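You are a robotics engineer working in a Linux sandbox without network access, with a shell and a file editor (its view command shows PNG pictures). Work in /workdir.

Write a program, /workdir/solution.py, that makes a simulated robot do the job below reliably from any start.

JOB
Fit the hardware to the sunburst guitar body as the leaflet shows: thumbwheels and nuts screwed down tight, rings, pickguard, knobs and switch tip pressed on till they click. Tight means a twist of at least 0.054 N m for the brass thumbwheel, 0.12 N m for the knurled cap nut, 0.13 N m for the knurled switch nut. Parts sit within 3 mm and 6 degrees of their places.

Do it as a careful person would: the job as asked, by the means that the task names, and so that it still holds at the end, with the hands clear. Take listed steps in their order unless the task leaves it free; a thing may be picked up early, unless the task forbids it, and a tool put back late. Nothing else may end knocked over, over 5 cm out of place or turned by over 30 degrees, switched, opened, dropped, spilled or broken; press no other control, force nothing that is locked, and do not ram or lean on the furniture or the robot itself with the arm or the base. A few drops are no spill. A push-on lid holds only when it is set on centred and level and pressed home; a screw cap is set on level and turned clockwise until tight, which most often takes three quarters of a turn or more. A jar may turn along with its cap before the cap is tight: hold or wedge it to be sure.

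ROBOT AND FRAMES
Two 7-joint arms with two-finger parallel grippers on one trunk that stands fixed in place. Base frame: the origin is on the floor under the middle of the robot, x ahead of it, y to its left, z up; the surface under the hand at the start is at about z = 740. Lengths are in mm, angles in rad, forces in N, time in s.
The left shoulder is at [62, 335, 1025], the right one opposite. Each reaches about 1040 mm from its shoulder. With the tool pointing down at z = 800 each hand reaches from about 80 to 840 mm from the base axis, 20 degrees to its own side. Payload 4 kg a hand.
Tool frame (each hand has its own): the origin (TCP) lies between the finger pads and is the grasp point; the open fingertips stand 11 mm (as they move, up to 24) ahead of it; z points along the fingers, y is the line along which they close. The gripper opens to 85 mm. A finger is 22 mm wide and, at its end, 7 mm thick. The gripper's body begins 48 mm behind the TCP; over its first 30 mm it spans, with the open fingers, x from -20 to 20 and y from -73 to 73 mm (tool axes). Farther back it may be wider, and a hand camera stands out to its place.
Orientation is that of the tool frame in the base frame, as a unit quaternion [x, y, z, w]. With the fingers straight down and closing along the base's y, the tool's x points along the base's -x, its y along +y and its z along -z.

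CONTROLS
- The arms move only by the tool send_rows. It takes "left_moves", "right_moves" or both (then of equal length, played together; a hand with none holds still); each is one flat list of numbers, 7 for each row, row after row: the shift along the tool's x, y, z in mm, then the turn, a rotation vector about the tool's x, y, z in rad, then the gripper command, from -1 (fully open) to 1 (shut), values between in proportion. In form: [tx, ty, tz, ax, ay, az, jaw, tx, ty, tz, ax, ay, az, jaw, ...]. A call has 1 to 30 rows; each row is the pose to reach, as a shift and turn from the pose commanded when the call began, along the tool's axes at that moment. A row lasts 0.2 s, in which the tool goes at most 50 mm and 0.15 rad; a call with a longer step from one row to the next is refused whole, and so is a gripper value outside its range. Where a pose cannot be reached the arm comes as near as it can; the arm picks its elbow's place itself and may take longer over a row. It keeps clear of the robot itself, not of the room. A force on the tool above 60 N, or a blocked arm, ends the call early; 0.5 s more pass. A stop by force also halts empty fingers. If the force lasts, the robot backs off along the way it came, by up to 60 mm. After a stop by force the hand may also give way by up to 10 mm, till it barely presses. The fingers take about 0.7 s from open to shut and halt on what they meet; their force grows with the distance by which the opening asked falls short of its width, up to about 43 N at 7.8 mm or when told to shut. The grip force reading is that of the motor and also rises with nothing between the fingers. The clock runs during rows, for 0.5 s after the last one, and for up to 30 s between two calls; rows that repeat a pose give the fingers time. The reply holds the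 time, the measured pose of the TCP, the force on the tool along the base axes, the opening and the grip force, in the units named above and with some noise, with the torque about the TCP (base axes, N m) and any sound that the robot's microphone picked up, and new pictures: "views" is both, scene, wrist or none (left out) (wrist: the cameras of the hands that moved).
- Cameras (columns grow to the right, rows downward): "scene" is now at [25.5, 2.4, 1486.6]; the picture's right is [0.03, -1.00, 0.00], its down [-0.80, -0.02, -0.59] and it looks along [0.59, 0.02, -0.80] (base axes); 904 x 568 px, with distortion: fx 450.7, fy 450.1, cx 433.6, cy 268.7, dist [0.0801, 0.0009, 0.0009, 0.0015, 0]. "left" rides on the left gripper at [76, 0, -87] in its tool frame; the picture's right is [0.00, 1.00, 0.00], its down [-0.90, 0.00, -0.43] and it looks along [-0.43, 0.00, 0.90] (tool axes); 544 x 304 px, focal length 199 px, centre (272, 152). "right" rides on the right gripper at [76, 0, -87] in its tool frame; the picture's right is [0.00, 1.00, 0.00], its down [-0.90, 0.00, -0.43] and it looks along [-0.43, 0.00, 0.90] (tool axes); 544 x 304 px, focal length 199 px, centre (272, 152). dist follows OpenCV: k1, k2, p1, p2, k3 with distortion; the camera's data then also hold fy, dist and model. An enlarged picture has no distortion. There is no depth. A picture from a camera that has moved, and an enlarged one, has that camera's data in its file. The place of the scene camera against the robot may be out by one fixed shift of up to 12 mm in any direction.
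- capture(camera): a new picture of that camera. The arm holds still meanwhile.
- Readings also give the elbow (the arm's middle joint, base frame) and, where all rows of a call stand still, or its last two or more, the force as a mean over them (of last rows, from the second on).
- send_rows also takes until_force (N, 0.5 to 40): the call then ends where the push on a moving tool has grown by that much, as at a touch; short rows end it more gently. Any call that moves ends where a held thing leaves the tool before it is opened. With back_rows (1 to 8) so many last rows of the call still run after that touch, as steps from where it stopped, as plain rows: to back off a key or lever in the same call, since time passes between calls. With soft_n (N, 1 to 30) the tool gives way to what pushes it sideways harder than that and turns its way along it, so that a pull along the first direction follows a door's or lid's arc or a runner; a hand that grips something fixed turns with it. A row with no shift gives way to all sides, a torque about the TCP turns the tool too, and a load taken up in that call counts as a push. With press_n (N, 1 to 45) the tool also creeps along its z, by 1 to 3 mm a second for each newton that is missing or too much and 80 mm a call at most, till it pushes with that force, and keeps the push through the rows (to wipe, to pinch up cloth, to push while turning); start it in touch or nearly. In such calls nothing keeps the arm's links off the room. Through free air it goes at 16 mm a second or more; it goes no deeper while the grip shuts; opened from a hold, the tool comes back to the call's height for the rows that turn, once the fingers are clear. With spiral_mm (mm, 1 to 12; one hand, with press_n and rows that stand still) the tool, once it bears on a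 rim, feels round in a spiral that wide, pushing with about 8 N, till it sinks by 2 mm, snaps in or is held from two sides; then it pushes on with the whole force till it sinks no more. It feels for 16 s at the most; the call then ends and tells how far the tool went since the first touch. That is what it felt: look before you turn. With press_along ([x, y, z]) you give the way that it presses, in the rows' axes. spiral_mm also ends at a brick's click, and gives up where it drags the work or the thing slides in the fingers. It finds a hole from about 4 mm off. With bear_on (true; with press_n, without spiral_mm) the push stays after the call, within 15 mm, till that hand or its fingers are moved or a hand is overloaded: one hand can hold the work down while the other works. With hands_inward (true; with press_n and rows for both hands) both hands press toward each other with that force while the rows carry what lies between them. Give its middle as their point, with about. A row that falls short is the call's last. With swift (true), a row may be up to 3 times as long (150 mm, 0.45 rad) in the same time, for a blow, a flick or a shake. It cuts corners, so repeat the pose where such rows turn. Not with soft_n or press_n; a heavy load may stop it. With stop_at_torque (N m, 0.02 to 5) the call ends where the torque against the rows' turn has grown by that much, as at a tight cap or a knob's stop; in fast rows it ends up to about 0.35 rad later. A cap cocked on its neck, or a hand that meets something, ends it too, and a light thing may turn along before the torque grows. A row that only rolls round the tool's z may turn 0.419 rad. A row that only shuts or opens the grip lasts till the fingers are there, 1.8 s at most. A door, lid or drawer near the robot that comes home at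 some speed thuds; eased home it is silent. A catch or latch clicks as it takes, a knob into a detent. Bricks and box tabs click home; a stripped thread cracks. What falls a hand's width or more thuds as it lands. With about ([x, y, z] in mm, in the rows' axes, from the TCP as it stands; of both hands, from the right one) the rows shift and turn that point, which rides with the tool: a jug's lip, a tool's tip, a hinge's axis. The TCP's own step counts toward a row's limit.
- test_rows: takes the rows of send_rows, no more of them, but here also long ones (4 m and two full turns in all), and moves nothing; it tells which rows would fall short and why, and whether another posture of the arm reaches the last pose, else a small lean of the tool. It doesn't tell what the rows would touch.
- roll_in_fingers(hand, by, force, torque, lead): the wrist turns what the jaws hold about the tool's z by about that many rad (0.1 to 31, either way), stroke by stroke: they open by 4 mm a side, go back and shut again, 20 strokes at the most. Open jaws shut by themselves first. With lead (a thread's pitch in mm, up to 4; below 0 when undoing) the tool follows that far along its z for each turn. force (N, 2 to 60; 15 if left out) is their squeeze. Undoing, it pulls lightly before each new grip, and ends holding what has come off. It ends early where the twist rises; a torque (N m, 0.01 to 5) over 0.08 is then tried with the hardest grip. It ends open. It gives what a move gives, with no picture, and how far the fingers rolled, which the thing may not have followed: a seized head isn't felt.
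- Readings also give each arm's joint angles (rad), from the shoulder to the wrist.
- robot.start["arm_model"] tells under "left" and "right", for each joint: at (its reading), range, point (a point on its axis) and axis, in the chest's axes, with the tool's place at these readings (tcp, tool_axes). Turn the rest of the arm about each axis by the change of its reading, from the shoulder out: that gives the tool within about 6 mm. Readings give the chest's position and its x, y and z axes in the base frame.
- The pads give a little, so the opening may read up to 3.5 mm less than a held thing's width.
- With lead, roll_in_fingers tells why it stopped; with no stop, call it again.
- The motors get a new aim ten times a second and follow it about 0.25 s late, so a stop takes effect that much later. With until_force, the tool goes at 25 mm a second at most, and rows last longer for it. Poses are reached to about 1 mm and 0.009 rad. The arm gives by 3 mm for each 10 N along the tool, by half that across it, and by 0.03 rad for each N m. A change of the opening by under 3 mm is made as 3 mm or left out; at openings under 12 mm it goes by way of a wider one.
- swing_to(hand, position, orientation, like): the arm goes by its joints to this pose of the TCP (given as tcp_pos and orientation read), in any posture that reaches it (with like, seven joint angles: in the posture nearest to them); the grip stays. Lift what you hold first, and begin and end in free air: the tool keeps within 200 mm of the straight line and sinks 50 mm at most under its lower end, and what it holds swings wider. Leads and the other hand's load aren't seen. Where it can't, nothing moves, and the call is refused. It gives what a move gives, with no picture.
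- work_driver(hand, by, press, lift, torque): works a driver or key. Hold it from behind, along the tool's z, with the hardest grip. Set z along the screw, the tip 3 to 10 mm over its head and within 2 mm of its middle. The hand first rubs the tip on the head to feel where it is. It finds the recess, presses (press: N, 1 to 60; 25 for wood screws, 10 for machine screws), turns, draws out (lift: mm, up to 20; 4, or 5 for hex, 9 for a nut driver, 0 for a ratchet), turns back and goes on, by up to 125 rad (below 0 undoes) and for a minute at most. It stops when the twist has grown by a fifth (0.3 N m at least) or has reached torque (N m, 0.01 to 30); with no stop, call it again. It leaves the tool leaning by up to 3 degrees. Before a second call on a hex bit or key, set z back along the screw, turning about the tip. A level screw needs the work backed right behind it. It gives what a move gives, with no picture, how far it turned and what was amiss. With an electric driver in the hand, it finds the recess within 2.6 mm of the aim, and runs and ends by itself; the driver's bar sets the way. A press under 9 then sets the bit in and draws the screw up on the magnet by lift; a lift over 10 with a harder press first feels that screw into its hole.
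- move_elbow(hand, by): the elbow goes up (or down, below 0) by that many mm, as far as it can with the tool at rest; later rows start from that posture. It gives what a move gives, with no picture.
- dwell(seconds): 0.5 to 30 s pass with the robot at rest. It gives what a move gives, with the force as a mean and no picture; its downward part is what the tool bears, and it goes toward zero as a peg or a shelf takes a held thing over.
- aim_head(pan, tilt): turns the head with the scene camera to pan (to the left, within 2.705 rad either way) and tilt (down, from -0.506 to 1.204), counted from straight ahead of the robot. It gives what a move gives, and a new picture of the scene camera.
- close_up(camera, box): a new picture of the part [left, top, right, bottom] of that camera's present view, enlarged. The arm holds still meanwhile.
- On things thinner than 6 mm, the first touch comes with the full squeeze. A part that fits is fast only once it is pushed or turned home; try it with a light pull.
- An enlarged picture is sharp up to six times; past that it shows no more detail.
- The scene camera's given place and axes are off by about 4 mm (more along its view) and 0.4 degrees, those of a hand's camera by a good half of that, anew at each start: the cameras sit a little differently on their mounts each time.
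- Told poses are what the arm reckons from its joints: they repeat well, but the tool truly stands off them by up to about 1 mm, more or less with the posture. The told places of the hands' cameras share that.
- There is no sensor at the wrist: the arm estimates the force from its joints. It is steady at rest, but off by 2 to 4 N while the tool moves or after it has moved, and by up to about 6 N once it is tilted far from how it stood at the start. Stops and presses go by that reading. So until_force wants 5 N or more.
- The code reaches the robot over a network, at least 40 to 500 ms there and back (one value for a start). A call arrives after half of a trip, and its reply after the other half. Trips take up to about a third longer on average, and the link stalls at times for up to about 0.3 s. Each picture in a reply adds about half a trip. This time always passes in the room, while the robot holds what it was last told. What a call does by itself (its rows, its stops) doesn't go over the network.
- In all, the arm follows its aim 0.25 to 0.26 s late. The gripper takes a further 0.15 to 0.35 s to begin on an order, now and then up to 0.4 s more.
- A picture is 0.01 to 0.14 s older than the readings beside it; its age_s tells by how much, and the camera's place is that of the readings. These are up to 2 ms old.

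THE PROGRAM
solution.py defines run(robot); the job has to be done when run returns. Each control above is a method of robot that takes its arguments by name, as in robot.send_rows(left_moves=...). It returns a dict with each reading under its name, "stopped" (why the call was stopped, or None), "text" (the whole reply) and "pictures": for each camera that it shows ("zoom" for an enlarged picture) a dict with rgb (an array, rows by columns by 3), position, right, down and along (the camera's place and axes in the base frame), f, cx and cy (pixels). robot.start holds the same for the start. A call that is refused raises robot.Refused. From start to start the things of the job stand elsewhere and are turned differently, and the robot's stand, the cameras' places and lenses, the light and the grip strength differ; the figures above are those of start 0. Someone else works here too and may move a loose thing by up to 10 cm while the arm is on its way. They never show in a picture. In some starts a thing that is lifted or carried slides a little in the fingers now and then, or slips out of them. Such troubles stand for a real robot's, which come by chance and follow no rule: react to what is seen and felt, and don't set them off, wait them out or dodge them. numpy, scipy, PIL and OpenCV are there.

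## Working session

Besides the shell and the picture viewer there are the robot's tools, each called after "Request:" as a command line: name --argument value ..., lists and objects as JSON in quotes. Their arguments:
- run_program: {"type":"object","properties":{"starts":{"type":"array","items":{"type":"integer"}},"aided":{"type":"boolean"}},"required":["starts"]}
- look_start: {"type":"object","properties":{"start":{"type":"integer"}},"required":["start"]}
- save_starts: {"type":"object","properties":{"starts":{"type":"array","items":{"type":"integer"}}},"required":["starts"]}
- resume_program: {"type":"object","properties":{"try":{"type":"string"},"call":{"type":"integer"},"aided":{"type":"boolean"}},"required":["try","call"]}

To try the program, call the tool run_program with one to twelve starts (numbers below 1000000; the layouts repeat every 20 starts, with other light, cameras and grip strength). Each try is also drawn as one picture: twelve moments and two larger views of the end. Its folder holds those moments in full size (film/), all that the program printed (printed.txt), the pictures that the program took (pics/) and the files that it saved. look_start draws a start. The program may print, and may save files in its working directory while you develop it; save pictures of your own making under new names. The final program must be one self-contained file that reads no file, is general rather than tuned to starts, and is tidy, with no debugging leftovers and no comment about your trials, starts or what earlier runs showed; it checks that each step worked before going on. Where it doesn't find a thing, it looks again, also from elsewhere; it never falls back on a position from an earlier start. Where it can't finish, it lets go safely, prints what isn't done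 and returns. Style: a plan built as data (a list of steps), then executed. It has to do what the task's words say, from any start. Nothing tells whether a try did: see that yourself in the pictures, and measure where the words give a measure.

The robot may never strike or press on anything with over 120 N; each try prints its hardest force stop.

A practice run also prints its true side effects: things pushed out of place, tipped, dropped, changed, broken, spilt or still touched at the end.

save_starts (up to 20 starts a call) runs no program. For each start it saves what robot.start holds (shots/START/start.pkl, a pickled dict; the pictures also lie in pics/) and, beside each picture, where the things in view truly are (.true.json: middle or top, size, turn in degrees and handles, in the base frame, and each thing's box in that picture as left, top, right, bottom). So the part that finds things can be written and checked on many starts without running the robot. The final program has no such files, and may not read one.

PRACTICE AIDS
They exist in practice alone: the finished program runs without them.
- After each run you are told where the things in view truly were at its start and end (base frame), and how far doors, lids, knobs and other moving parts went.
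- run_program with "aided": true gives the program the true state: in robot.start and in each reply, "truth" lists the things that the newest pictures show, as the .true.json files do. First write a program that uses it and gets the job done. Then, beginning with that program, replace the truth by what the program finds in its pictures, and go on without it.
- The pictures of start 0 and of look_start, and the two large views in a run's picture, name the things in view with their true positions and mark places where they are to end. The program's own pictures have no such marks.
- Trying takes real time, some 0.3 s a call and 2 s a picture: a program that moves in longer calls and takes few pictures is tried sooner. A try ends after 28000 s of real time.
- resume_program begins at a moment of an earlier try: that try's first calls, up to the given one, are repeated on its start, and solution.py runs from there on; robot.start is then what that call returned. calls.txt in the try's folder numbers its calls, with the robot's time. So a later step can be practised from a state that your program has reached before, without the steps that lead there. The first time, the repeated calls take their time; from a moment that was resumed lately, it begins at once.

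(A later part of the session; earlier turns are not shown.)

```bash
cd /workdir/dev/src; cat 30_parts.py 40_locate.py
```

```text
# ---------------------------------------------------------------- the hardware

POINT = [(0, 0)]


class Kind:
    """One sort of part. Its frame has the origin in the middle of the underside; a long part lies along y."""

    def __init__(self, name, colour, core, profile, details=(), turns=2):
        self.name, self.colour = name, colour
        self.round = len(core) == 1
        self.yaw = 1e-6 if self.round else 0.05
        self.turns = [spin(angle) for angle in np.linspace(0, 2 * np.pi, 24 if self.round else turns, endpoint=False)]
        ends = [(profile[0][0] - 1, profile[0][1]), *profile, (profile[-1][0] - 1, profile[-1][1])]
        shell = swept(core, ends, 3.0 if self.round else 2.5)
        self.edges = np.vstack([shell, *details])
        self.shell = shell[:, :3]
        self.height = self.edges[:, 2].max()
        self.width = np.ptp(self.shell[np.abs(self.shell[:, 1]) <= 11, 0])
        radii, heights = np.transpose(profile)
        marks = np.linspace(0, heights[-1], 100)
        self.waist = marks[np.interp(marks, heights, radii) > radii.max() - 0.4][[0, -1]]

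    def footprint(self, pose):
        return hull(carry(pose, self.shell))

    def middle(self, pose):
        return carry(pose, (0, 0, self.height / 2))

    def levels(self, pose):
        """The heights of the part's lowest and highest point."""
        heights = carry(pose, self.edges[:, :3])[:, 2]
        return heights.min(), heights.max()


Part = namedtuple("Part", "kind pose")


def bores(places, radius, top=None):
    """The mouths of holes in a part's underside, and in its top if they go through."""
    return [marking([place], radius, z, facing, step=np.pi / 8)
            for place in places for z, facing in ((0, -1), (top, 1)) if z is not None]


SADDLES = [swept(np.add(box(2.15, 3.4), (0, y)), [(0, 9), (0.5, 9), (0.5, 13.2), (0, 13.2)])
           for y in np.linspace(-25.55, 25.55, 6)]
POLES = [marking([(x, y)], 2.5, 23.7) for x in (-8.55, 8.55) for y in np.linspace(-25.75, 25.75, 6)]
KNOB = POINT, [(12.45, 0), (12.45, 11.5), (11.4, 14.46)], bores(POINT, 3.3)

WHEEL = Kind("thumbwheel", "gold", POINT, [(9.35, 0), (9.35, 3.5), (8.96, 4)], bores(POINT, 2.77, 4))
TAIL = Kind("tailpiece", "pale", [(0, -41.8), (0, 41.8)], [(9.5, 0), (9.5, 10), (7.47, 12)],
            bores([(0, -41), (0, 41)], 3.35, 12))
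BRIDGE = Kind("bridge", "mixed", [(0, -38.2), (0, 38.2)], [(6.4, 0), (6.4, 8.5), (5.9, 9)],
              bores([(0, -37), (0, 37)], 2.75, 9) + SADDLES)
CAP = Kind("cap nut", "pale", POINT, [(7.1, 0), (7.8, 0.6), (7.8, 9.3), (6.45, 12)], 2 * bores(POINT, 3.4))
PICKUP = Kind("pickup", "dark", box(16, 32), [(3, 0), (3, 22), (1, 23.5)], [marking(box(15, 31.1), 0.5, 23.5)] + POLES)
RING = Kind("pickup ring", "pale", box(20.5, 41.5), [(3, 0), (3, 8)],
            [swept(box(18.25, 34.35), [(2.5, 8), (1.5, 8), (1.5, 0), (2.5, 0)], 2.5)])
GUARD = Kind("pickguard", "dark", [(16.8, -48.6), (16.7, 67.7), (3.1, 65), (-13.65, 33.7), (-21.25, -50.2),
                                   (-1.8, -61.15)], [(5, 0), (5, 3)], 2 * bores([(3, 46), (-7, -46)], 2.3, 3), turns=1)
BLACK = Kind("black knob", "dark", *KNOB)
GOLD = Kind("gold knob", "gold", *KNOB)
WASHER = Kind("switch washer", "pale", POINT, [(16.9, 0), (16.9, 1.6)], bores(POINT, 6.31, 1.6))
NUT = Kind("switch nut", "pale", POINT, [(9.35, 0), (9.35, 5.5), (8.96, 6)], bores(POINT, 6.26, 6))
TIP = Kind("switch tip", "amber", POINT, [(4.93, 0), (5.95, 10.3), (5.48, 14.7), (2.97, 16.9)], bores(POINT, 2.2))

PLAINEST_FIRST = [GUARD, RING, PICKUP, TAIL, BRIDGE, WASHER, GOLD, BLACK, WHEEL, NUT, CAP, TIP]
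ON_RESTS = [WHEEL, WASHER, NUT, GUARD]


# ---------------------------------------------------------------- the guitar body
# The body's frame has its origin on the table top midway between the pickup cavities, the tail toward +y.

def post(x, y, *profile):
    """Edges of a pin on the body, from its (radius, height over the body's face) corners."""
    corners = [(r, FACE + z) for r, z in profile]
    return swept([(x, y)], [(corners[0][0] + 1, corners[0][1]), *corners, (0, corners[-1][1])], step=np.pi / 8)


FACE = 45.0
STUDS = [(-41, 151), (41, 151)]
POSTS = [(-37, 101), (37, 101)]
POTS = [(-100.4, 177), (-113, 121), (-98, 65)]
PINS = [(-71, -3), (-81, -95)]
CAVITIES = [(0, 46.9), (0, -46.9)]
SWITCH = (85.8, -115)
UPRIGHTS = {
    **{p: post(*p, (6.37, 1.1), (2.99, 1.1), (2.99, 19.3), (2.0, 20.9)) for p in STUDS},
    **{p: post(*p, (4.41, 0), (4.41, 2.2), (2.5, 2.2), (2.5, 19.2), (1.52, 20.9)) for p in POSTS},
    **{p: post(*p, (2.96, 2.1), (2.96, 11.85), (1.8, 13.1)) for p in POTS},
    **{p: post(*p, (4.37, 0), (4.37, 5.1), (1.98, 5.1), (1.98, 10.8), (1.1, 11.8)) for p in PINS},
    SWITCH: post(*SWITCH, (5.97, 1), (5.97, 9), (3, 9), (3, 15), (1.9, 15), (1.9, 25.1), (1.05, 26)),
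}
BODY_EDGES = np.vstack([*UPRIGHTS.values(),
                        *(marking(np.add(box(33.45, 17.57), p), 2, FACE, spacing=1.2) for p in CAVITIES)])
BODY_OUTLINE = [(0, 229), (100, 205), (142, 160), (148, 100), (102, -5), (126, -120), (118, -165), (93, -190),
                (45, -156), (-30, -156), (-42, -128), (-115, -128), (-120, -85), (-102, -5), (-148, 95),
                (-146, 160), (-100, 205)]


# ---------------------------------------------------------------- measuring with the hand cameras

def calibrate(views, body):
    """The camera's mount and the body's pose, from views taken with the wrist rolled differently."""
    guesses = [moved(body, rise * UP) @ spin(turn) for rise in (-6, -3, 0, 3, 6) for turn in (-0.02, 0, 0.02)]
    loose = [2, 2, 2, 0.005, 0.005, 0.01]
    singles = [search(BODY_EDGES, [view], guesses, lattice(32, 1.2), 0.9, loose, keep=3)[0] for view in views]
    marks = np.array([(x, y, FACE) for x in (-60, 60) for y in (-30, 100)])
    spread = np.array([3, 3, 3, 0.005, 0.005, 0.005, 20, 20, 0.05])

    def unpack(x):
        return frame(x[:3], x[3:6]), body @ frame((x[6], x[7], 0), (0, 0, x[8]))

    def stand(x):
        mount, pose = unpack(x)
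        return [inverse(view.told @ mount) @ pose for view in views]

    def misses(x):
        return np.concatenate([(carry(seen, marks) - carry(inverse(view.camera) @ single, marks)).ravel()
                               for view, seen, single in zip(views, stand(x), singles)] + [x / spread / 2])

    first = least_squares(misses, np.zeros(9), x_scale=spread).x
    more, support = refine(BODY_EDGES, views, lambda x: stand(first + x), spread, (5, 4, 3, 2, 2))
    return (*unpack(first + more), support)


def attitudes(kind, heading, upset):
    """Ways in which a loose part may lie: leaning or on its side, and with upset also upside down."""
    if not kind.round:
        rolls = np.radians(np.arange(-180, 180, 15) if upset else (-30, -15, 0, 15, 30))
        return [spin(heading + turn) @ frame(turn=(pitch, 0, 0)) @ frame(turn=(0, roll, 0))
                for turn in np.radians(np.arange(-12, 13, 4)) for roll in rolls for pitch in (-0.16, 0, 0.16)]
    ways = []
    for tilt in np.radians(np.arange(0, 181 if upset else 106, 15)):
        count = max(1, round(24 * np.sin(tilt)))
        ways += [frame(turn=tilt * spin(2 * np.pi * i / count)[:3, 0]) for i in range(count)]
    return ways


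def locate(kind, views, place, heading, floors, upset=False):
    """The pose of a loose part that rests on one of the floors near place, and how well the pictures bear it out."""
    poses = [moved(way, np.r_[(place - kind.middle(way))[:2], TABLE - kind.levels(way)[0]])
             for way in attitudes(kind, heading, upset)]
    level = [pose for pose in poses if tilt_of(pose) < 0.01]
    grain = 0.7 if kind.round else 1.0
    shifts = lattice(20, 1.3 * grain, np.subtract(floors, TABLE))
    flat = search(kind.edges, views, level, shifts, grain, [1, 1, 0.3, 0.004, 0.004, kind.yaw], keep=2)
    free = search(kind.edges, views, poses, shifts, grain, [1, 1, 1, 0.12, 0.12, kind.yaw], keep=8)
    return flat if flat[1] > free[1] - 0.04 else free


def refit_held(kind, view, pose):
    """The pose of a part between the fingers, where it may have slid or pivoted from the given one.

    One picture tells depth poorly, so the part is taken to be at its old height unless that fits clearly worse.
    """
    pivot = frame((0, 0, kind.waist.mean()))
    pivoted = [pose @ pivot @ frame(turn=(a, 0, 0)) @ inverse(pivot) for a in np.radians(np.arange(-40, 41, 5))]
    stayed = search(kind.edges, [view], [pose], np.outer(np.arange(-2, 2.1, 0.25), pose[:3, 1]), 0.4,
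                    [0.3, 1, 0.02, 0.002, 0.005, kind.yaw / 3])
    slid = search(kind.edges, [view], pivoted, lattice(14, 0.8)[:, [2, 0, 1]] @ pose[:3, :3].T, 0.6,
                  [0.3, 1.5, 1, 0.08, 0.01, kind.yaw / 3], keep=4)
    return stayed if stayed[1] > slid[1] - 0.1 else slid
```

```bash
cd /workdir/dev/src; cat 50_survey.py 60_arm.py
```

```text
# ---------------------------------------------------------------- the bench
# A chart is a raster over the bench in the body's frame. Its rows run along x, its columns along y.

GRAIN = 1.5
CHART = np.dstack(np.meshgrid(np.arange(-330, 420, GRAIN), np.arange(-780, 660, GRAIN), indexing="ij"))


def area(near, far, right, left):
    return [(near, right), (far, right), (far, left), (near, left)]


BENCH = area(-198, 331, -620, 549)
MAT = area(-163, 164, -210, 260)
BOARDS = [area(-153, 167, 280, 470), area(-153, 167, -410, -230)]
LEAFLET = area(182, 420, -184, 234)
TRAY = area(32, 331, -780, -520)
CLOTH = area(-250, -10, -780, -565)
WALL = area(340, 420, -780, 660)
REST_RISE = 7.3


def patch(outline, grow=0.0):
    """The cells of a chart that an outline covers when it is grown by so many mm."""
    cells = np.zeros(CHART.shape[:2], np.uint8)
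    corners = [np.round((outline - CHART[0, 0])[:, ::-1] / GRAIN * 16).astype(np.int32)]
    cv2.fillPoly(cells, corners, 1, shift=4)
    cv2.polylines(cells, corners, True, 1, max(1, round(2 * grow / GRAIN)), shift=4)
    return cells > 0


def read_chart(chart, points):
    cells = np.clip((points[..., :2] - CHART[0, 0]) / GRAIN + 0.5, 0, np.subtract(chart.shape, 1)).astype(int)
    return chart[cells[..., 0], cells[..., 1]]


def relief_of(blocks, grow=0.0):
    """Heights over the table top of the furniture and of (outline, height, doubt) blocks, grown by doubt * grow."""
    relief = np.zeros(CHART.shape[:2], np.float32)
    slope = np.clip(3.1 * (CHART[..., 0] - LEAFLET[0][0] + 3 * grow), 0, 300)
    for outline, height, doubt in [(MAT, 2, 1), (BOARDS[0], 8, 1), (BOARDS[1], 8, 1), (BODY_OUTLINE, FACE, 2),
                                   (CLOTH, 30, 1), (TRAY, 130, 2), (LEAFLET, slope, 4), (WALL, 900, 3), *blocks]:
        relief = np.maximum(relief, patch(outline, doubt * grow) * np.float32(height))
    return relief


FURNITURE = relief_of([])


# ---------------------------------------------------------------- finding things with the scene camera

def tints(view, stand, height):
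    """Charts of redness, blueness and lightness, as a picture shows the level at that height over stand."""
    pixels = view.project(carry(stand, np.dstack([CHART, np.full(CHART.shape[:2], height)])))
    red, green, blue = np.log(view.sample(view.rgb, pixels) + np.float32(8)).transpose(2, 0, 1)
    return np.dstack([red - green, blue - green, (red + green + blue) / 3]), view.covers(pixels, 0)


def stencil(outline, band, hole=None):
    """Weights that average over an outline, and weights that average over a band round it and over its hole."""
    inner = patch(outline) if hole is None else patch(outline) & ~patch(hole)
    outer = patch(outline, band) & ~cv2.dilate(inner.astype(np.uint8), np.ones((3, 3))).astype(bool)
    reach = int((np.abs(outline).max() + band) / GRAIN) + 2
    window = tuple(slice(int(i) - reach, int(i) + reach + 1) for i in np.round(-CHART[0, 0] / GRAIN))
    return [(cells[window] / cells.sum()).astype(np.float32) for cells in (inner, outer)]


def best_match(inside, outside, stencils):
    """The score, place and stencil number at which inside is high within the stencil and outside low round it."""
    matches = []
    for number, weights in enumerate(stencils):
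        within, around = (cv2.matchTemplate(np.pad(chart.astype(np.float32), len(w) // 2), w, cv2.TM_CCORR)
                          for chart, w in zip((inside, outside), weights))
        score = within - around
        matches.append((score.max(), number, np.unravel_index(score.argmax(), score.shape)))
    score, number, cell = max(matches)
    return score, CHART[cell], number


def spot_body(view):
    """A rough pose of the body: it lies on its cork mat, the one large warm patch on the table."""
    ahead = frame((500, 0, TABLE))
    redness = tints(view, ahead, 10)[0][..., 0]
    warm = np.clip((redness - np.median(redness)) / 0.3, 0, 1)
    headings = np.radians(np.arange(-12, 13, 3))
    mat = np.c_[MAT, np.zeros(4)]
    _, place, number = best_match(warm, warm, [stencil(carry(spin(a), mat)[:, :2], 18) for a in headings])
    return ahead @ frame((*place, 0), (0, 0, headings[number]))


def ramp(chart, low, high):
    return np.clip((chart - low) / (high - low), 0, 1)


def evened(views, stand, height):
    """The tints of the left and the right picture in one chart, relative to the bare table and boards."""
    chart = 0
    for view, half in zip(views, (CHART[..., 1] > 0, CHART[..., 1] <= 0)):
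        tint, seen = tints(view, stand, height)
        green, blue = (np.median(tint[patch(BENCH) & (FURNITURE == level) & half & seen], 0) for level in (0, 8))
        chart = chart + (tint - (green + blue) / 2) * half[..., None]
    return chart


def colour_charts(views, stand):
    """How much each cell looks like a thing of any colour or of each colour, and where large things fill it."""
    tint = evened(views, stand, 12)
    red, blue, light = tint.transpose(2, 0, 1)
    bare = ramp(red, 0.12, 0.06) * patch(BENCH)
    light = light - cv2.blur(light * bare, (61, 61)) / (cv2.blur(bare, (61, 61)) + 1e-3)
    cork = np.median(tint[(FURNITURE == 2) & (CHART[..., 0] < 0)], 0)
    off_cork = np.linalg.norm((cv2.blur(tint, (3, 3)) - cork) * [1, 1, 0.15], axis=2)
    tinted = ramp(red, 0.06, 0.15)
    gold = tinted * ramp(blue, -0.3, -0.55)
    dark = np.maximum(ramp(light, -0.55, -1.0), tinted * ramp(light, -0.15, -0.45) * ramp(blue, -0.3, -0.15))
    pale = np.maximum(tinted * ramp(light, -0.4, -0.1), ramp(light, 0.25, 0.5)) * ramp(blue, -0.38, -0.22)
    thing = np.max([tinted, dark, pale], 0) * np.maximum(ramp(off_cork, 0.12, 0.24), ~patch(MAT, 6))
    large = (thing > 0.5) | ~patch(BENCH, 10) | (FURNITURE > 40)
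    large = cv2.morphologyEx(large.astype(np.uint8), cv2.MORPH_OPEN, cv2.getStructuringElement(2, (41, 41)))
    colours = {"gold": gold, "amber": gold * ramp(red, 0.35, 0.6), "dark": dark, "pale": pale,
               "mixed": np.maximum(gold, pale)}
    return thing, colours, cv2.dilate(large, np.ones((3, 3))) > 0


def spot_parts(views, bare_views, stand, kinds, known):
    """One loose part for each of the kinds, with a rough level pose in the body's frame, apart from the known parts.

    On the body itself, whatever has changed since the bare views may be a part.
    """
    thing, colours, large = colour_charts(views, stand)
    face = patch(BODY_OUTLINE)
    change = cv2.blur(evened(views, stand, FACE + 5) - evened(bare_views, stand, FACE + 5), (3, 3))
    thing = np.where(face, ramp(np.linalg.norm(change, axis=2), 0.2, 0.4), thing * ~large)

    def in_line(points, height):
        """The points at that height that the camera sees in line with the given ones."""
        camera = carry(inverse(stand), views[int(points[0, 1] <= 0)].camera[:3, 3])
        return (camera + (points - camera) * (height - camera[2]) / (points[:, 2:] - camera[2]))[:, :2]

    def charted(place):
        return FACE + 5 if read_chart(face, place) else 12

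    for kind, pose in known:
        thing = thing * ~patch(hull(in_line(carry(pose, kind.edges[:, :3]), charted(pose[:3, 3]))), 6)
    found = []
    for kind in kinds:
        headings = np.radians(np.arange(0, 360 if kind is GUARD else 180, 30 if kind.round else 7.5))
        smear = [(0, 0, 0)] if kind.colour == "pale" or not kind.round else np.outer((-0.3, 0.3), (kind.height, 0, 0))
        outlines = [hull(carry(spin(heading), np.vstack([kind.shell + s for s in smear]))) for heading in headings]
        stencils = [stencil(outline, 7, 0.8 * outline if kind is RING else None) for outline in outlines]
        inside = thing * (0.4 + 0.6 * np.maximum(colours[kind.colour], face))
        _, place, number = best_match(inside, 0.6 * thing + 0.15 * (large & ~face), stencils)
        thing = thing * ~patch(outlines[number] + place, 4)
        floor = min(read_chart(FURNITURE, place), FACE)
        floor += REST_RISE * (floor == 8 and kind in ON_RESTS)
        height = floor + kind.height * (0.9 if len(smear) == 1 else 0.5)
        place = in_line(np.array([[*place, charted(place)]]), height)[0]
        found.append(Part(kind, frame((*place, floor), (0, 0, headings[number]))))
    return found


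# ---------------------------------------------------------------- the gripper's shape

def fingertips(opening):
    """How far the fingertips stand ahead of the TCP."""
    return np.sqrt(57.5 ** 2 - (opening / 2 - 5.5) ** 2) - 33


def block(*ranges, spacing=25):
    marks = [np.linspace(a, b, int(np.ceil(abs(b - a) / spacing)) + 1) for a, b in ranges]
    return np.stack(np.meshgrid(*marks), -1).reshape(-1, 3)


HOUSING = np.vstack([
    block((-22, 22), (-75, 75), (-48, -73)), block((56, 104), (-32, 32), (-80, -124)),
    block((-58, -34), (-36, 36), (-86, -132)), block((30, 72), (-50, 50), (-132, -168)),
    [(50 * np.cos(a), 50 * np.sin(a), z) for a in np.arange(10) * np.pi / 5 for z in range(-110, -360, -45)]])


def gripper_points(opening, play=0.0):
    """Points on the gripper in its tool frame, with room for each finger to open by play."""
    return np.vstack([HOUSING, [(x, side * (opening / 2 + share * (thick + play)), fingertips(opening) - back)
                                for back, thick in ((0, 7.5), (6, 13), (20, 13), (39, 32)) for side in (-1, 1)
                                for share in (0, 0.33, 0.67, 1) for x in np.linspace(-11, 11, 5)]])


def clearance(poses, points, relief):
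    """How far the points stay above the relief at each of the poses, given in the body's frame."""
    poses = np.asarray(poses, np.float32)
    spots = points.astype(np.float32) @ np.swapaxes(poses[..., :3, :3], -1, -2) + poses[..., None, :3, 3]
    return (spots[..., 2] - read_chart(relief, spots)).min(-1)


# ---------------------------------------------------------------- the arms

class Trouble(Exception):
    """Something went otherwise than planned."""


UPPER_ARM, FOREARM, HAND = 421.0, 314.0, 310.0
SPANS = np.array([270.0, 713.0])
ROLL = 2.6
WIDE_OPEN = 85.0


class Link:
    """The robot, with its latest readings and the sounds heard so far."""

    def __init__(self, robot):
        self.robot, self.state, self.sounds = robot, robot.start, []

    def call(self, control, **arguments):
        try:
            reply = getattr(self.robot, control)(**arguments)
        except self.robot.Refused as refusal:
            raise Trouble(f"{control} was refused: {refusal}") from refusal
        self.state = {**self.state, **reply}
        self.sounds += re.findall(r"heard: (.*)", reply["text"])
        return reply

    def close_up(self, camera, box):
        return self.call("close_up", camera=camera, box=box)["pictures"]["zoom"]


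class Arm:
    """One arm with its gripper and camera. Its roll is the last joint's angle, zero with the camera outward."""

    def __init__(self, link, name):
        self.link, self.name = link, name
        self.side = 1 if name == "left" else -1
        self.shoulder = np.add(link.state["chest position"], link.state["arm_model"][name]["point"][1])
        self.lens = View(link.state["pictures"][name], self.pose)
        self.eye = inverse(self.pose) @ self.lens.told
        self.mount = np.eye(4)
        self.opening = WIDE_OPEN
        self.load = None

    def reading(self, key):
        return self.link.state[f"{self.name}_{key}"]

    @property
    def pose(self):
        return frame(self.reading("tcp_pos"), Rotation.from_quat(self.reading("orientation")).as_rotvec())

    @property
    def roll_now(self):
        joint = -self.side * self.reading("joint angles")[6]
        return joint + (self.roll(self.pose) - joint + np.pi) % (2 * np.pi) - np.pi

    def forearm(self, position, axis):
        """The span from shoulder to wrist, and the way the forearm points with the elbow up."""
        out = position - HAND * axis - self.shoulder
        span = np.linalg.norm(out, axis=-1)
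        cos = np.clip((span ** 2 + FOREARM ** 2 - UPPER_ARM ** 2) / (2 * span * FOREARM), -1, 1)[..., None]
        return span, cos * unit(out) - np.sqrt(1 - cos ** 2) * square(UP, unit(out))

    def roll(self, poses):
        x, axis = poses[..., :3, 0], poses[..., :3, 2]
        ahead = square(self.forearm(poses[..., :3, 3], axis)[1], axis)
        return np.arctan2(dot(np.cross(x, ahead), axis), dot(x, ahead))

    def strain(self, poses):
        """How awkward tool poses are for this arm; infinite beyond its joints' range."""
        axis, roll = poses[..., :3, 2], self.roll(poses)
        span, forearm = self.forearm(poses[..., :3, 3], axis)
        usable = ((span > SPANS[0]) & (span < SPANS[1]) & (np.abs(roll) < ROLL) & (dot(forearm, axis) > -0.35)
                  & (dot(axis, square(-UP, forearm)) > 0.2))
        lean = np.arccos(np.clip(-axis[..., 2], -1, 1))
        return np.where(usable, 0.8 * lean + np.maximum(span - 690, 0) / 200 + 0.015 * np.abs(roll - self.roll_now), np.inf)

    def posed(self, position, roll, axis=-UP):
        """The tool's pose at a position, pointing as nearly along the axis as the arm's span allows."""
        out = position - self.shoulder
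        far = np.linalg.norm(out)
        limits = np.arccos(np.clip((far ** 2 + HAND ** 2 - SPANS ** 2) / (2 * far * HAND), -1, 1))
        angle = np.clip(np.arccos(dot(axis, out) / far), *limits)
        axis = np.cos(angle) * unit(out) + np.sin(angle) * square(axis, unit(out))
        ahead = square(self.forearm(position, axis)[1], axis)
        x = np.cos(roll) * ahead + np.sin(roll) * np.cross(ahead, axis)
        return np.r_[np.c_[x, np.cross(axis, x), axis, position], [[0, 0, 0, 1]]]

    def eased(self, pose):
        return self.posed(pose[:3, 3], np.clip(self.roll(pose), -ROLL - 0.2, ROLL + 0.2), pose[:3, 2])

    def path(self, stops):
        """Poses a row apart along straight lines through the stops."""
        poses, last = [], np.r_[self.pose[:3, 3], self.pose[:3, 2], self.roll_now]
        for stop in stops:
            first, last = last, np.r_[stop[:3, 3], stop[:3, 2], self.roll(stop)]

            def at(share):
                way = first + share * (last - first)
                return self.posed(way[:3], way[6], unit(way[3:6]))

            shares = np.linspace(0, 1, 25)
            fine = [at(share) for share in shares]
            rows = np.r_[0, np.cumsum([max(d / 42, t / 0.13, 1e-6) for d, t in map(gap, fine, fine[1:])])]
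            poses += map(at, np.interp(np.linspace(0, rows[-1], int(rows[-1]) + 2)[1:], rows, shares))
        return poses

    def send(self, steps, **options):
        """Play rows of (shift, turn) in the tool's axes. Tells whether a stop that was asked for ended them.

        A seventh number in a row sets the fingers' opening from there on.
        """
        rows = []
        for step in steps:
            self.opening = step[6] if len(step) > 6 else self.opening
            rows += [float(v) for v in (*step[:6], 1 - 2 * self.opening / WIDE_OPEN)]
        stopped = self.link.call("send_rows", **{f"{self.name}_moves": rows}, **options)["stopped"]
        if self.load and self.reading("gripper_width") < self.load.kind.width - 6:
            raise Trouble(f"the {self.load.kind.name} slipped from the fingers")
        if stopped and not options:
            raise Trouble(stopped)
        return bool(stopped)

    def play(self, poses, **options):
        return self.send([(*step[:3, 3], *turn_of(step)) for step in inverse(self.pose) @ np.array(poses)], **options)

    def follow(self, poses):
        """Go along a path through free air and come to rest at its end."""
        poses = poses + poses[-1:] * 2
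        for first in range(0, len(poses), 23):
            leg = poses[first:first + 23]
            self.play(leg)
            if gap(self.pose, leg[-1])[0] > 15:
                raise Trouble(f"the {self.name} arm fell short")

    def line(self, goal, pace, **options):
        """Go straight to a pose near by, at about pace mm a row."""
        distance, angle = gap(self.pose, goal)
        count = min(28, int(max(distance / pace, angle / 0.06)) + 1)
        step = inverse(self.pose) @ goal
        shares = np.r_[np.arange(1, count + 1) / count, 1, 1]
        return self.send(shares[:, None] * np.r_[step[:3, 3], turn_of(step)], **options)

    def creep_to(self, goal, rises):
        """Come down to just over a pose in stages, taking out most of the joints' sideways error at each."""
        self.line(moved(goal, rises[0] * UP), 10)
        for rise in rises[1:]:
            error = (self.pose - goal)[:3, 3] * [1, 1, 0]
            self.line(moved(goal, rise * UP + 0.35 * error), 3)

    def rise(self, height):
        self.line(self.eased(moved(self.pose, height * UP)), 8)

    def pulls_free(self):
        """Try with a light pull whether what the hand holds comes along."""
        start = self.pose
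        return not self.line(moved(start, 14 * UP), 2.5, until_force=12) or gap(self.pose, start)[0] > 8

    def jaws(self, opening):
        self.send([(0, 0, 0, 0, 0, 0, opening)])

    def picture(self, points, margin):
        """A close-up of the points from the hand's camera."""
        box = self.lens.box_round(carry(inverse(self.pose @ self.eye), points), margin)
        picture = self.link.close_up(self.name, box)
        return View(picture, self.pose, self.mount)
```

```bash
cd /workdir/dev/src; cat 70_grasp.py 80_cell.py
```

```text
# ---------------------------------------------------------------- choosing grips

ACROSS = spin(np.pi / 2) @ POINT_DOWN
PITCHES = np.radians([0, *(sign * a for a in (6, 12, 18, 25, 35, 45, 55, 65, 78, 90) for sign in (-1, 1))])
FINGER_PLAY = 4.5

Grip = namedtuple("Grip", "cost arm grasp pick goal")
NO_GRIP = Grip(np.inf, None, None, None, None)


@lru_cache(maxsize=None)
def grasps(kind):
    """Costs and tool poses, in the part's frame, of the ways to hold it across its width, the best first."""
    low, high = kind.waist
    tip = fingertips(kind.width)
    heights = np.linspace(low - 1, high, 60)
    wanted, ways = min(high - low + 1, 10), []
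    shifts = [(0, x) for x in (0, -4, 4, -8, 8)] if kind.round else [(y, 0) for y in (0, -10, 10, -20, 20)]
    sides = [np.eye(4)] if len(kind.turns) > 1 else [np.eye(4), spin(np.pi)]
    for pitch, (along, aside), depth, side in product(PITCHES, shifts, np.arange(-7, 9, 0.7), sides):
        grasp = frame((0, along, (low + high) / 2), (pitch, 0, 0)) @ ACROSS @ frame((aside, 0, depth - tip)) @ side
        x, _, z = carry(inverse(grasp), (0, along, 0) + heights[:, None] * UP).T
        held = ((np.abs(x) < 10.5) & (z < tip)) * (high - low + 1) / len(heights)
        if held[heights >= low].sum() > min(2.0, 0.6 * (high - low)):
            ways.append((max(1 - held.sum() / wanted, 0) ** 2 + 0.2 * abs(pitch) + 0.02 * abs(aside)
                         + 0.012 * abs(along) + 0.003 * abs(depth), grasp))
    ways.sort(key=lambda way: way[0])
    return tuple(np.array(column) for column in zip(*ways))


def crowding(poses, points, reliefs):
    """What it costs that the gripper comes near things at these poses; infinite where it would touch them."""
    close, roomy = (clearance(poses, points, relief) for relief in reliefs)
    return np.where(close > 0.2, 0.1 * np.maximum(2.5 - close, 0) ** 2 + 0.2 * (roomy < 0), np.inf)


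def best_grip(kind, source, goal, arms, body, reliefs, limit=np.inf):
    """The easiest way for one hand to take a part from the source to the goal, both in the body's frame.

    A long part may be taken with the tool leaning sideways, as it rights itself between the pads.
    """
    leans = [0] if kind.round else [0, -0.1, 0.1, -0.2, 0.2, -0.3, 0.3]
    pivot = frame((0, 0, kind.waist.mean()))
    sources = np.array([source @ turn @ pivot @ frame(turn=(0, lean, 0)) @ inverse(pivot)
                        for turn in kind.turns for lean in leans])
    goals = goal @ np.array(kind.turns)
    costs, ways = grasps(kind)
    picks, places = sources @ ways[:, None], goals @ ways[:, None]
    opened, parted = gripper_points(kind.width, FINGER_PLAY), gripper_points(kind.width, FINGER_PLAY - 2)
    best = NO_GRIP
    for arm in arms:
        taking, leaving = arm.strain(body @ picks) + 2 * np.abs(leans * len(kind.turns)), arm.strain(body @ places)
        bounds = costs + taking.min(1) + leaving.min(1)
        for i in np.argsort(bounds):
            if bounds[i] >= min(best.cost, limit):
                break
            take, leave = taking[i] + crowding(picks[i], opened, reliefs), leaving[i] + crowding(places[i], parted, reliefs)
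            if costs[i] + take.min() + leave.min() < min(best.cost, limit):
                best = Grip(costs[i] + take.min() + leave.min(), arm, ways[i], picks[i, take.argmin()], goals[leave.argmin()])
    return best


def stages(kind, arms, body, relief):
    """Poses in which a part can be laid down on a free, flat spot that is near to both arms, upright ones first."""
    spots = carry(body, np.dstack([CHART, 0 * relief]))
    far = np.max([np.linalg.norm(spots - arm.shoulder, axis=2) for arm in arms], 0) / 100
    ways = [spin(a) for a in ([0] if kind.round else np.arange(2 * 4 // len(kind.turns)) * np.pi / 4)]
    if kind.round:
        ways += [spin(a) @ frame(turn=(np.pi / 2, 0, 0)) for a in np.arange(6) * np.pi / 3]
    for way in ways:
        outline = kind.footprint(way)
        for level in (2, 8):
            flat, busy = cv2.erode(np.float32(relief == level), np.ones((7, 7))), (relief > 8) | ~patch(BENCH)
            score, place, _ = best_match(200 * flat - far, 50 * busy, [stencil(outline, 28)])
            if score > 185:
                yield moved(way, (*place, level - kind.levels(way)[0]))


# ---------------------------------------------------------------- moving and looking round the bench

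class Cell:
    """Both arms at the bench, with what is known of the things on it. Parts' poses are in the body's frame."""

    def __init__(self, robot):
        self.link = Link(robot)
        self.arms = [Arm(self.link, "left"), Arm(self.link, "right")]
        self.scene = View(robot.start["pictures"]["scene"])
        self.body = self.body_in_scene = self.bare_views = self.busy_arm = None
        self.loose, self.fitted = [], []

    def reliefs(self):
        """The heights of all things on the bench, grown by a close and by a roomy margin."""
        blocks = [(np.add(box(1.5, 1.5), place), edges[:, 2].max(), 1) for place, edges in UPRIGHTS.items()]
        blocks += [(kind.footprint(pose), kind.levels(pose)[1], 0.5) for kind, pose in self.fitted]
        blocks += [(kind.footprint(pose), kind.levels(pose)[1] + 5, 2.5) for kind, pose in self.loose]
        return [relief_of(blocks, grow) for grow in (1.5, 5)]

    def headroom(self, arm, poses, relief):
        points = gripper_points(arm.opening)
        if arm.load:
            points = np.vstack([points, carry(arm.load.pose, arm.load.kind.shell[::3])])
        return clearance(inverse(self.body) @ np.array(poses), points, relief)

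    def travel(self, arm, goal):
        """Go to a pose, straight if the way is free, else higher up and farther from the leaflet."""
        if self.busy_arm not in (None, arm):
            self.park(self.busy_arm)
        self.busy_arm = arm
        reliefs = self.reliefs()

        def aside(pose, height, limit):
            x, y, z = carry(inverse(self.body), pose[:3, 3])
            return arm.posed(carry(self.body, (min(x, limit), y, max(z, height))), arm.roll(pose), pose[:3, 2])

        if self.headroom(arm, [goal], reliefs[0])[0] < 1:
            raise Trouble(f"no room for the {arm.name} hand")
        for detour in [None, (120, np.inf), (120, 90), (200, 90), (120, 20), (260, 20)]:
            poses = arm.path([aside(end, *detour) for end in (arm.pose, goal) if detour] + [goal])
            rooms = [self.headroom(arm, [arm.pose, *poses], relief) for relief in reliefs]
            if all(room.min() > min(12, room[0], room[-1]) - 1 for room in rooms):
                return arm.follow(poses)
        raise Trouble(f"no free way for the {arm.name} arm")

    def park(self, arm):
        goal = arm.posed(np.array([380.0, 520 * arm.side, 1050]), np.clip(arm.roll_now, -2.3, 2.3))
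        if self.body is None:
            arm.follow(arm.path([goal]))
        else:
            self.travel(arm, goal)
        self.busy_arm = None

    def handiest(self, pose):
        """The arm that has to lean least to point down at a pose; the one at work if there is little in it."""
        above = carry(self.body, pose[:3, 3] + 30 * UP)
        return min(self.arms, key=lambda arm: tilt_of(arm.posed(above, 0) @ POINT_DOWN)
                   + np.linalg.norm(above - arm.shoulder) / 1e5 - 0.01 * (arm is self.busy_arm))

    def look(self, arm, points, margin, apart=45, roll=None):
        """Two close-ups of the points, given in the body's frame, from either side with the empty hand."""
        points = carry(self.body, points)
        place, relief = points.mean(0), self.reliefs()[1]
        outward = square(place - arm.shoulder, UP)
        roll = arm.roll_now if roll is None else roll
        if arm.opening < WIDE_OPEN:
            arm.jaws(WIDE_OPEN)
        for lean, turn in sorted(product((0, 0.25, 0.5, -0.25), np.linspace(-2.4, 2.4, 13)),
                                 key=lambda way: abs(way[0]) + 0.1 * abs(way[1] - roll)):
            axis = arm.posed(place + 100 * UP, turn, unit(lean * outward - UP))[:3, 2]
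            centre = arm.posed(place - 110 * axis, turn, axis)
            stops = [arm.eased(centre @ frame((-15, y, 0))) for y in (-apart, apart)]
            if self.headroom(arm, stops, relief).min() > 12:
                return self.pictures_from(arm, stops, points, margin)
        raise Trouble("no room to look")

    def pictures_from(self, arm, stops, points, margin):
        views = []
        for stop in sorted(stops, key=lambda stop: gap(stop, arm.pose)[0]):
            self.travel(arm, stop)
            views.append(arm.picture(points, margin))
        return views

    def scene_views(self):
        """The left and the right half of the bench from the scene camera, with the arms out of the way."""
        if self.busy_arm:
            self.park(self.busy_arm)
        seen = inverse(self.scene.camera) @ self.body_in_scene
        return [View(self.link.close_up("scene", self.scene.box_round(carry(seen, block((-190, 300), ys, (0, 40))), 55)))
                for ys in ((0, 540), (-560, 0))]

    def hand_views(self):
        """The left and the right half of the bench from the hands' cameras."""
        views = []
        for arm in self.arms:
            above = arm.posed(carry(self.body, (70, 290 * arm.side, 380)), 0)
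            views += self.pictures_from(arm, [above], carry(self.body, [(70, 290 * arm.side, 0)]), 1000)
        return views

    def find_body(self):
        """Find the body with the scene camera, turning the head if need be."""
        for aim in [None, (0.0, 0.9), (0.3, 0.8), (-0.3, 0.8)]:
            if aim:
                self.scene = View(self.link.call("aim_head", pan=aim[0], tilt=aim[1])["pictures"]["scene"])
            self.body_in_scene = rough = spot_body(View(self.link.close_up("scene", [0, 0, *self.scene.rgb.shape[1::-1]])))
            self.bare_views = self.scene_views()
            guesses = [moved(rough, rise * UP) @ spin(turn) for rise in (-12, -4, 4, 12) for turn in (-0.05, 0, 0.05)]
            self.body_in_scene, support = search(BODY_EDGES, self.bare_views, guesses, lattice(36, 1.5), 1.3,
                                                 [3, 3, 6, 0.007, 0.007, 0.02], keep=4)
            if support > 0.55:
                self.body = frame((*self.body_in_scene[:2, 3], TABLE), (0, 0, turn_of(self.body_in_scene)[2]))
                return
        raise Trouble("the guitar body was not found")

    def calibrate(self, arm):
        """Measure how the hand's camera sits, and where exactly the body lies."""
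        for x in (-20, -45, 5):
            spots = [(x - 15, 140, FACE), (x, 30, FACE), (x + 25, -70, FACE)][::arm.side]
            views = []
            for spot, roll in zip(carry(self.body, spots), np.copysign(1, arm.roll_now) * np.array([2.4, 0.3, -1.8])):
                views += self.pictures_from(arm, [arm.posed(spot + 75 * UP, roll)], spot[None], 105)
            mount, body, support = calibrate(views, self.body)
            if support > 0.6:
                arm.mount, self.body = mount, body
                return
        raise Trouble(f"the {arm.name} hand's camera does not make out the body")
```

```bash
cd /workdir/dev/src; cat 90_job.py
```

```text
# ---------------------------------------------------------------- the work

Thread = namedtuple("Thread", "pitch grip")
THREADS = {WHEEL: Thread(0.8, -0.3), CAP: Thread(1.0, 3.5), NUT: Thread(1.0, 2.2)}  # grip: fingertips over its home
SHALLOW_SEATS = (CAP, NUT)
STRADDLES = {RING: 42, WASHER: 20}  # openings for pressing a part down round what stands in its hole
STROKE = 4.4
SPARE_TURNS = 1.5
TIGHT_TORQUE = 0.22
ATTEMPTS = 14


class Step(namedtuple("Step", "kind spot heading let_go home finish")):
    """Set a part on a spot of the body. It is let go at one height over the face and ends at another."""

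    def seat(self, height):
        return frame((*self.spot, FACE + height), (0, 0, self.heading))


class Job(Cell):
    def __init__(self, robot, plan):
        super().__init__(robot)
        self.todo = list(plan)
        self.taken_from = None

    def prepare(self):
        for arm in self.arms:
            self.park(arm)
        self.find_body()
        self.survey(self.bare_views)
        for arm in self.arms:
            self.calibrate(arm)

    def survey(self, views=None, wanted=None, ruled_out=(), by_hand=False):
        """Note where those parts of the remaining steps seem to lie that are not accounted for."""
        missing = Counter(step.kind for step in self.todo) - Counter(part.kind for part in self.loose)
        if not missing:
            return
        views = views or (self.hand_views() if by_hand else self.scene_views())
        sight = (views, views, self.body) if by_hand else (views, self.bare_views, self.body_in_scene)
        if missing[wanted]:
            self.loose[:0] = spot_parts(*sight, [wanted], self.fitted + self.loose + ruled_out)
            missing[wanted] -= 1
        self.loose += spot_parts(*sight, sorted(missing.elements(), key=PLAINEST_FIRST.index), self.fitted + self.loose)

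    def measure(self, part):
        """The exact pose of a part that seems to lie near a pose, and the pictures' support; None if it isn't there."""
        kind, arm = part.kind, self.handiest(part.pose)
        points = carry(part.pose, kind.shell)
        floors = {*FURNITURE[patch(kind.footprint(part.pose), 18)].clip(0, FACE), min(kind.levels(part.pose)[0], 70)}
        place, heading = kind.middle(self.body @ part.pose), np.arctan2(*(self.body @ part.pose)[:2, 1] * [-1, 1])

        def fit(sort, upset=False):
            return locate(sort, views, place, heading, TABLE + np.unique(np.round(list(floors))), upset)

        views = self.look(arm, points, 24)
        pose, support = fit(kind)
        if support < 0.5 or tilt_of(pose) > 0.7:
            views += self.look(arm, points, 24, apart=75, roll=arm.roll_now - np.copysign(1.6, arm.roll_now))
            pose, support = fit(kind, upset=True)
        rivals = {other for other in PLAINEST_FIRST if other.colour == kind.colour and other.round == kind.round}
        if support < 0.36 or (support < 0.6 and any(fit(other)[1] > support + 0.05 for other in rivals - {kind})):
            return None
        return inverse(self.body) @ pose, support

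    def find(self, kind):
        """Find and measure a loose part of this kind, looking again and from elsewhere if need be."""
        ruled_out = []
        for attempt in range(8):
            self.survey(wanted=kind, ruled_out=ruled_out, by_hand=attempt >= 5)
            part = next(part for part in self.loose if part.kind is kind)
            found = self.measure(part)
            self.loose = [other for other in self.loose if other is not part and (found or attempt == 0)]
            if found:
                pose, support = found
                covered = patch(kind.footprint(pose), 3)
                self.loose = [other for other in self.loose if not read_chart(covered, other.pose[:3, 3])]
                return Part(kind, pose), support
            ruled_out = [] if attempt == 4 else ruled_out + [part]
        raise Trouble(f"the {kind.name} was not found")

    def plan_move(self, part, seat):
        """A grip that takes the part to its seat, or first to a spot from which that is clearly easier."""
        reliefs = self.reliefs()

        def grip_for(source, goal, limit=np.inf):
            return best_grip(part.kind, source, goal, self.arms, self.body, reliefs, limit)

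        direct = best = grip_for(part.pose, seat)
        limit = direct.cost - 0.6
        for stage in stages(part.kind, self.arms, self.body, reliefs[0]) if limit > 0.4 else ():
            onward = grip_for(stage, seat, limit)
            relay = NO_GRIP if onward is NO_GRIP else grip_for(part.pose, stage, limit - onward.cost)
            if relay is not NO_GRIP:
                best, limit = relay, relay.cost + onward.cost - 0.3
        if best is NO_GRIP:
            raise Trouble(f"no way to take hold of the {part.kind.name}")
        return best, best is direct

    def pick(self, part, support, grip):
        kind, arm = part.kind, grip.arm
        pose, tool = self.body @ part.pose, self.body @ grip.pick
        self.travel(arm, arm.eased(moved(tool, 45 * square(UP, tool[:3, 1]))))
        view = arm.picture(carry(pose, kind.shell), 12)
        now, still = search(kind.edges, [view], [pose], lattice(4, 0.6), 0.6, [0.7, 0.7, 0.3, 0.005, 0.005, kind.yaw / 5])
        if still < 0.6 * support:
            raise Trouble(f"the {kind.name} is no longer where it was")
        tool = moved(tool, (kind.middle(now) - kind.middle(pose)) * [1, 1, 0])
        arm.jaws(kind.width + 2 * FINGER_PLAY)
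        arm.line(moved(tool, 28 * square(UP, tool[:3, 1])), 8)
        if arm.line(tool, 2.5, until_force=8) and gap(arm.pose, tool)[0] > 2.5:
            raise Trouble(f"the fingers met something over the {kind.name}")
        arm.jaws(0)
        if not -4 < arm.reading("gripper_width") - kind.width < 2:
            raise Trouble(f"the fingers did not close on the {kind.name}")
        if not arm.pulls_free():
            raise Trouble(f"the {kind.name} is stuck")
        arm.load, self.taken_from = Part(kind, inverse(grip.grasp)), grip.pick @ inverse(grip.grasp)
        arm.rise(35)

    def check_load(self, arm):
        """Measure how the part sits in the fingers."""
        kind, pose = arm.load.kind, arm.pose @ arm.load.pose
        view = arm.picture(carry(pose, kind.shell), 12)
        pose, support = refit_held(kind, view, arm.pose @ arm.load.pose)
        if support > 0.25:
            arm.load = Part(kind, inverse(arm.pose) @ pose)

    def let_go(self, arm):
        kind, arm.load = arm.load.kind, None
        arm.jaws(kind.width + 5)
        arm.rise(45)

    def lay_down(self, arm, goal):
        kind = arm.load.kind
        self.travel(arm, arm.eased(moved(self.body @ goal @ inverse(arm.load.pose), 40 * UP)))
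        self.check_load(arm)
        tool = self.body @ goal @ inverse(arm.load.pose)
        arm.line(moved(tool, 14 * UP), 8)
        arm.line(moved(tool, -0.5 * UP), 1.5, until_force=6)
        self.loose.insert(0, Part(kind, goal))
        self.let_go(arm)

    def fetch(self, step):
        """Take a part for the step in a grip that reaches its seat. Returns the arm and the part's turn on the seat."""
        for _ in range(4):
            part, support = self.find(step.kind)
            try:
                grip, direct = self.plan_move(part, step.seat(step.let_go))
                self.pick(part, support, grip)
            except Trouble:
                self.loose.append(part)
                raise
            if direct:
                return grip.arm, inverse(step.seat(step.let_go)) @ grip.goal
            self.lay_down(grip.arm, grip.goal)
        raise Trouble(f"the {step.kind.name} could not be brought to its seat")

    def landmarks(self, step):
        """The edges that show round a step's seat, in the seat's frame."""
        edges = np.vstack([BODY_EDGES, *(posed_edges(kind.edges, pose) for kind, pose in self.fitted)])
        cover = relief_of([(kind.footprint(pose), kind.levels(pose)[1], 0) for kind, pose in self.fitted])
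        seat = step.seat(step.let_go)
        near = read_chart(patch(step.kind.footprint(seat), 3), edges)
        return posed_edges(edges[near & (edges[:, 2] > read_chart(cover, edges) - 0.3)], inverse(seat))

    def insert(self, arm, step, turn):
        """Line the held part up with its seat by sight and lower it there. Tells whether it went on."""
        kind, marks = step.kind, self.landmarks(step)
        expected = self.body @ step.seat(step.let_go)
        tool = expected @ turn @ inverse(arm.load.pose)
        stops = [arm.eased(moved(tool @ frame((-15, side * (38 + kind.width / 2), -30)), 45 * UP)) for side in (-1, 1)]
        views = self.pictures_from(arm, stops, carry(expected, marks[:, :3]), 10)
        seat, support = search(marks, views, [expected], lattice(6, 0.4, (-1, 0, 1)), 0.4,
                               [1, 1, 0.5, 1e-4, 1e-4, kind.yaw / 8])
        if support < 0.3:
            raise Trouble(f"the seat of the {kind.name} is not to be seen")
        self.body = moved(self.body, (seat - expected)[:3, 3] * [1, 1, 0])
        self.check_load(arm)
        tool, entry = seat @ turn @ inverse(arm.load.pose), marks[:, 2].max()
        shallow = kind in SHALLOW_SEATS
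        self.travel(arm, arm.eased(moved(tool, (entry + 22) * UP)))
        arm.creep_to(tool, entry + np.array([12, 7, 3]))
        arm.line(moved(tool, 0.35 * (arm.pose - tool)[:3, 3] * [1, 1, 0] - 4 * shallow * UP), 1.2, until_force=7)
        if shallow or (arm.pose - tool)[2, 3] > 2.7:
            arm.send(np.zeros((8, 6)), press_n=9, spiral_mm=4, press_along=(-arm.pose[2, :3]).tolist())
        if (arm.pose - tool)[2, 3] < 3.5 or not arm.pulls_free():
            return True
        arm.rise(30)
        return False

    def place(self, step):
        arm, turn = self.fetch(step)
        self.link.sounds.clear()
        if not any(self.insert(arm, step, turn) for _ in range(3)):
            raise Trouble(f"the {step.kind.name} does not go onto its seat")
        self.let_go(arm)

    def inspect(self, step):
        """The pose of the part on the step's seat, or None if it isn't there or is askew."""
        kind, seat = step.kind, step.seat(step.home)
        edges = kind.edges[kind.edges[:, 2] >= -step.home]
        views = self.look(self.handiest(seat), carry(seat, edges[:, :3]), 12)
        shifts = lattice(4, 0.5, np.arange(-1, step.let_go - step.home + 3, 0.7))
        pose, support = search(edges, views, [self.body @ seat], shifts, 0.5, [1, 1, 1, 0.01, 0.01, kind.yaw / 3])
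        pose = inverse(self.body) @ pose
        if support > 0.33 and np.linalg.norm((pose - seat)[:2, 3]) < 4.5 and gap(pose, seat)[1] < 0.1:
            return pose
        return None

    def screw(self, step, pose):
        """Turn the part down its whole thread, till the hardest grip slips on it. Tells whether it resists a twist."""
        kind, arm, thread = step.kind, self.busy_arm, THREADS[step.kind]
        spot = carry(self.body, (*pose[:2, 3], FACE + step.home + thread.grip))
        axis = arm.posed(spot + fingertips(kind.width) * UP, 0)[:3, 2]
        start, opening = arm.posed(spot - fingertips(kind.width) * axis, STROKE / 2, axis), kind.width + 8
        self.travel(arm, arm.eased(moved(start, 40 * UP)))
        arm.jaws(opening)
        arm.creep_to(start, (28, 20))
        if arm.line(start, 2.5, until_force=8) and gap(arm.pose, start)[0] > 2.5:
            raise Trouble(f"the fingers met something over the {kind.name}")

        def strokes(angles, opening, push=0.0):
            return [(0, 0, push, 0, 0, angle, opening) for angle in angles]

        turns = (min(pose[2, 3] - FACE + 2, step.let_go) - step.home) / thread.pitch + SPARE_TURNS
        for stroke in range(int(np.ceil(turns * 2 * np.pi / STROKE))):
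            if gap(arm.pose, start)[0] > 1:
                arm.line(start, 2)
            push = 1.0 * (stroke == 0)
            arm.send(strokes([0], 0) + strokes(np.linspace(0, STROKE, 14), 0, push)
                     + strokes(np.linspace(STROKE, 0, 12), opening, push) + strokes([0], opening))
        resists = False
        for _ in range(3):
            arm.jaws(0)
            held = arm.reading("gripper_width") > kind.width - 5
            resists = held and arm.send(strokes(np.linspace(0.07, 0.7, 10), 0), stop_at_torque=TIGHT_TORQUE)
            if resists or not held:
                break
        arm.jaws(opening)
        arm.rise(45)
        return resists

    def press(self, step, pose):
        """Push straight down on the part with the fingertips. Tells whether it has clicked."""
        kind, arm, opening = step.kind, self.busy_arm, STRADDLES.get(step.kind, 0)
        tip = frame(pose[:3, 3] + (kind.height + fingertips(opening)) * UP, (0, 0, step.heading))
        tools = self.body @ tip @ np.array([spin(a) for a in np.arange(0, 6.2, 0.5 if kind.round else np.pi)]) @ ACROSS
        tool = min(tools, key=lambda tool: abs(arm.roll(tool) - np.clip(arm.roll_now, -1.4, 1.4)))
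        self.travel(arm, arm.eased(moved(tool, 30 * UP)))
        arm.jaws(opening)
        tool = arm.eased(tool)
        for force in (30, 40):
            arm.creep_to(tool, (14, 8, 4))
            arm.line(moved(tool, -0.55 * force * UP), 0.8, until_force=force)
            clicked = step.finish is None or any(re.search("snap|click", sound) for sound in self.link.sounds)
            if clicked:
                break
        arm.rise(45)
        return clicked

    def recover(self):
        """After a mishap, get the working hand clear, and put back what it still holds."""
        arm = self.busy_arm
        if arm is None:
            return
        if arm.load and arm.reading("gripper_width") < arm.load.kind.width - 6:
            arm.load = None
        if not arm.load:
            arm.jaws(min(arm.reading("gripper_width") + 8, WIDE_OPEN))
        arm.rise(np.clip(TABLE + 125 - arm.pose[2, 3], 0, 60))
        if arm.load:
            self.lay_down(arm, self.taken_from)

    def carry_out(self, step):
        """Do one step, making good what goes wrong on the way."""
        just_placed = finished = False
        for attempt in range(ATTEMPTS):
            try:
                pose = self.inspect(step) if attempt else None
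                if pose is None:
                    if just_placed:
                        self.loose.insert(0, Part(step.kind, step.seat(step.let_go)))
                    just_placed = False
                    self.place(step)
                    just_placed, finished = True, step.finish is None
                elif finished and pose[2, 3] < FACE + step.home + 1.8:
                    self.fitted.append(Part(step.kind, step.seat(step.home)))
                    return
                else:
                    finished = (step.finish or Job.press)(self, step, pose)
            except Trouble as trouble:
                print(f"{step.kind.name}: {trouble}")
                self.recover()
        raise Trouble(f"the {step.kind.name} could not be fitted")


CROSSWISE = np.pi / 2

PLAN = [
    *(Step(WHEEL, spot, 0, 8.0, 3.0, Job.screw) for spot in POSTS),
    Step(TAIL, (0, 151), CROSSWISE, 3.0, 2.0, None),
    Step(BRIDGE, (0, 101), CROSSWISE, 8.0, 7.0, None),
    *(Step(CAP, spot, 0, 20.1, 14.0, Job.screw) for spot in STUDS),
    *(Step(PICKUP, spot, CROSSWISE, -8.5, -11.0, None) for spot in CAVITIES),
    *(Step(RING, spot, CROSSWISE, 2.5, 0.0, Job.press) for spot in CAVITIES),
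    Step(GUARD, (-74, -49), 0, 8.3, 6.0, Job.press),
    *(Step(kind, spot, 0, 4.0, 2.3, Job.press) for kind, spot in zip((BLACK, GOLD, GOLD), POTS)),
    Step(WASHER, SWITCH, 0, 3.5, 0.2, None),
    Step(NUT, SWITCH, 0, 8.7, 1.7, Job.screw),
    Step(TIP, SWITCH, 0, 21.0, 19.0, Job.press),
]


def run(robot):
    job = Job(robot, PLAN)
    try:
        job.prepare()
        while job.todo:
            job.carry_out(job.todo[0])
            job.todo.pop(0)
    except Trouble as trouble:
        print(f"Stopped: {trouble}. Not fitted: {', '.join(step.kind.name for step in job.todo)}.")
    try:
        job.recover()
        if job.busy_arm:
            job.park(job.busy_arm)
    except Trouble as trouble:
        print(f"The hands could not be parked: {trouble}.")
```

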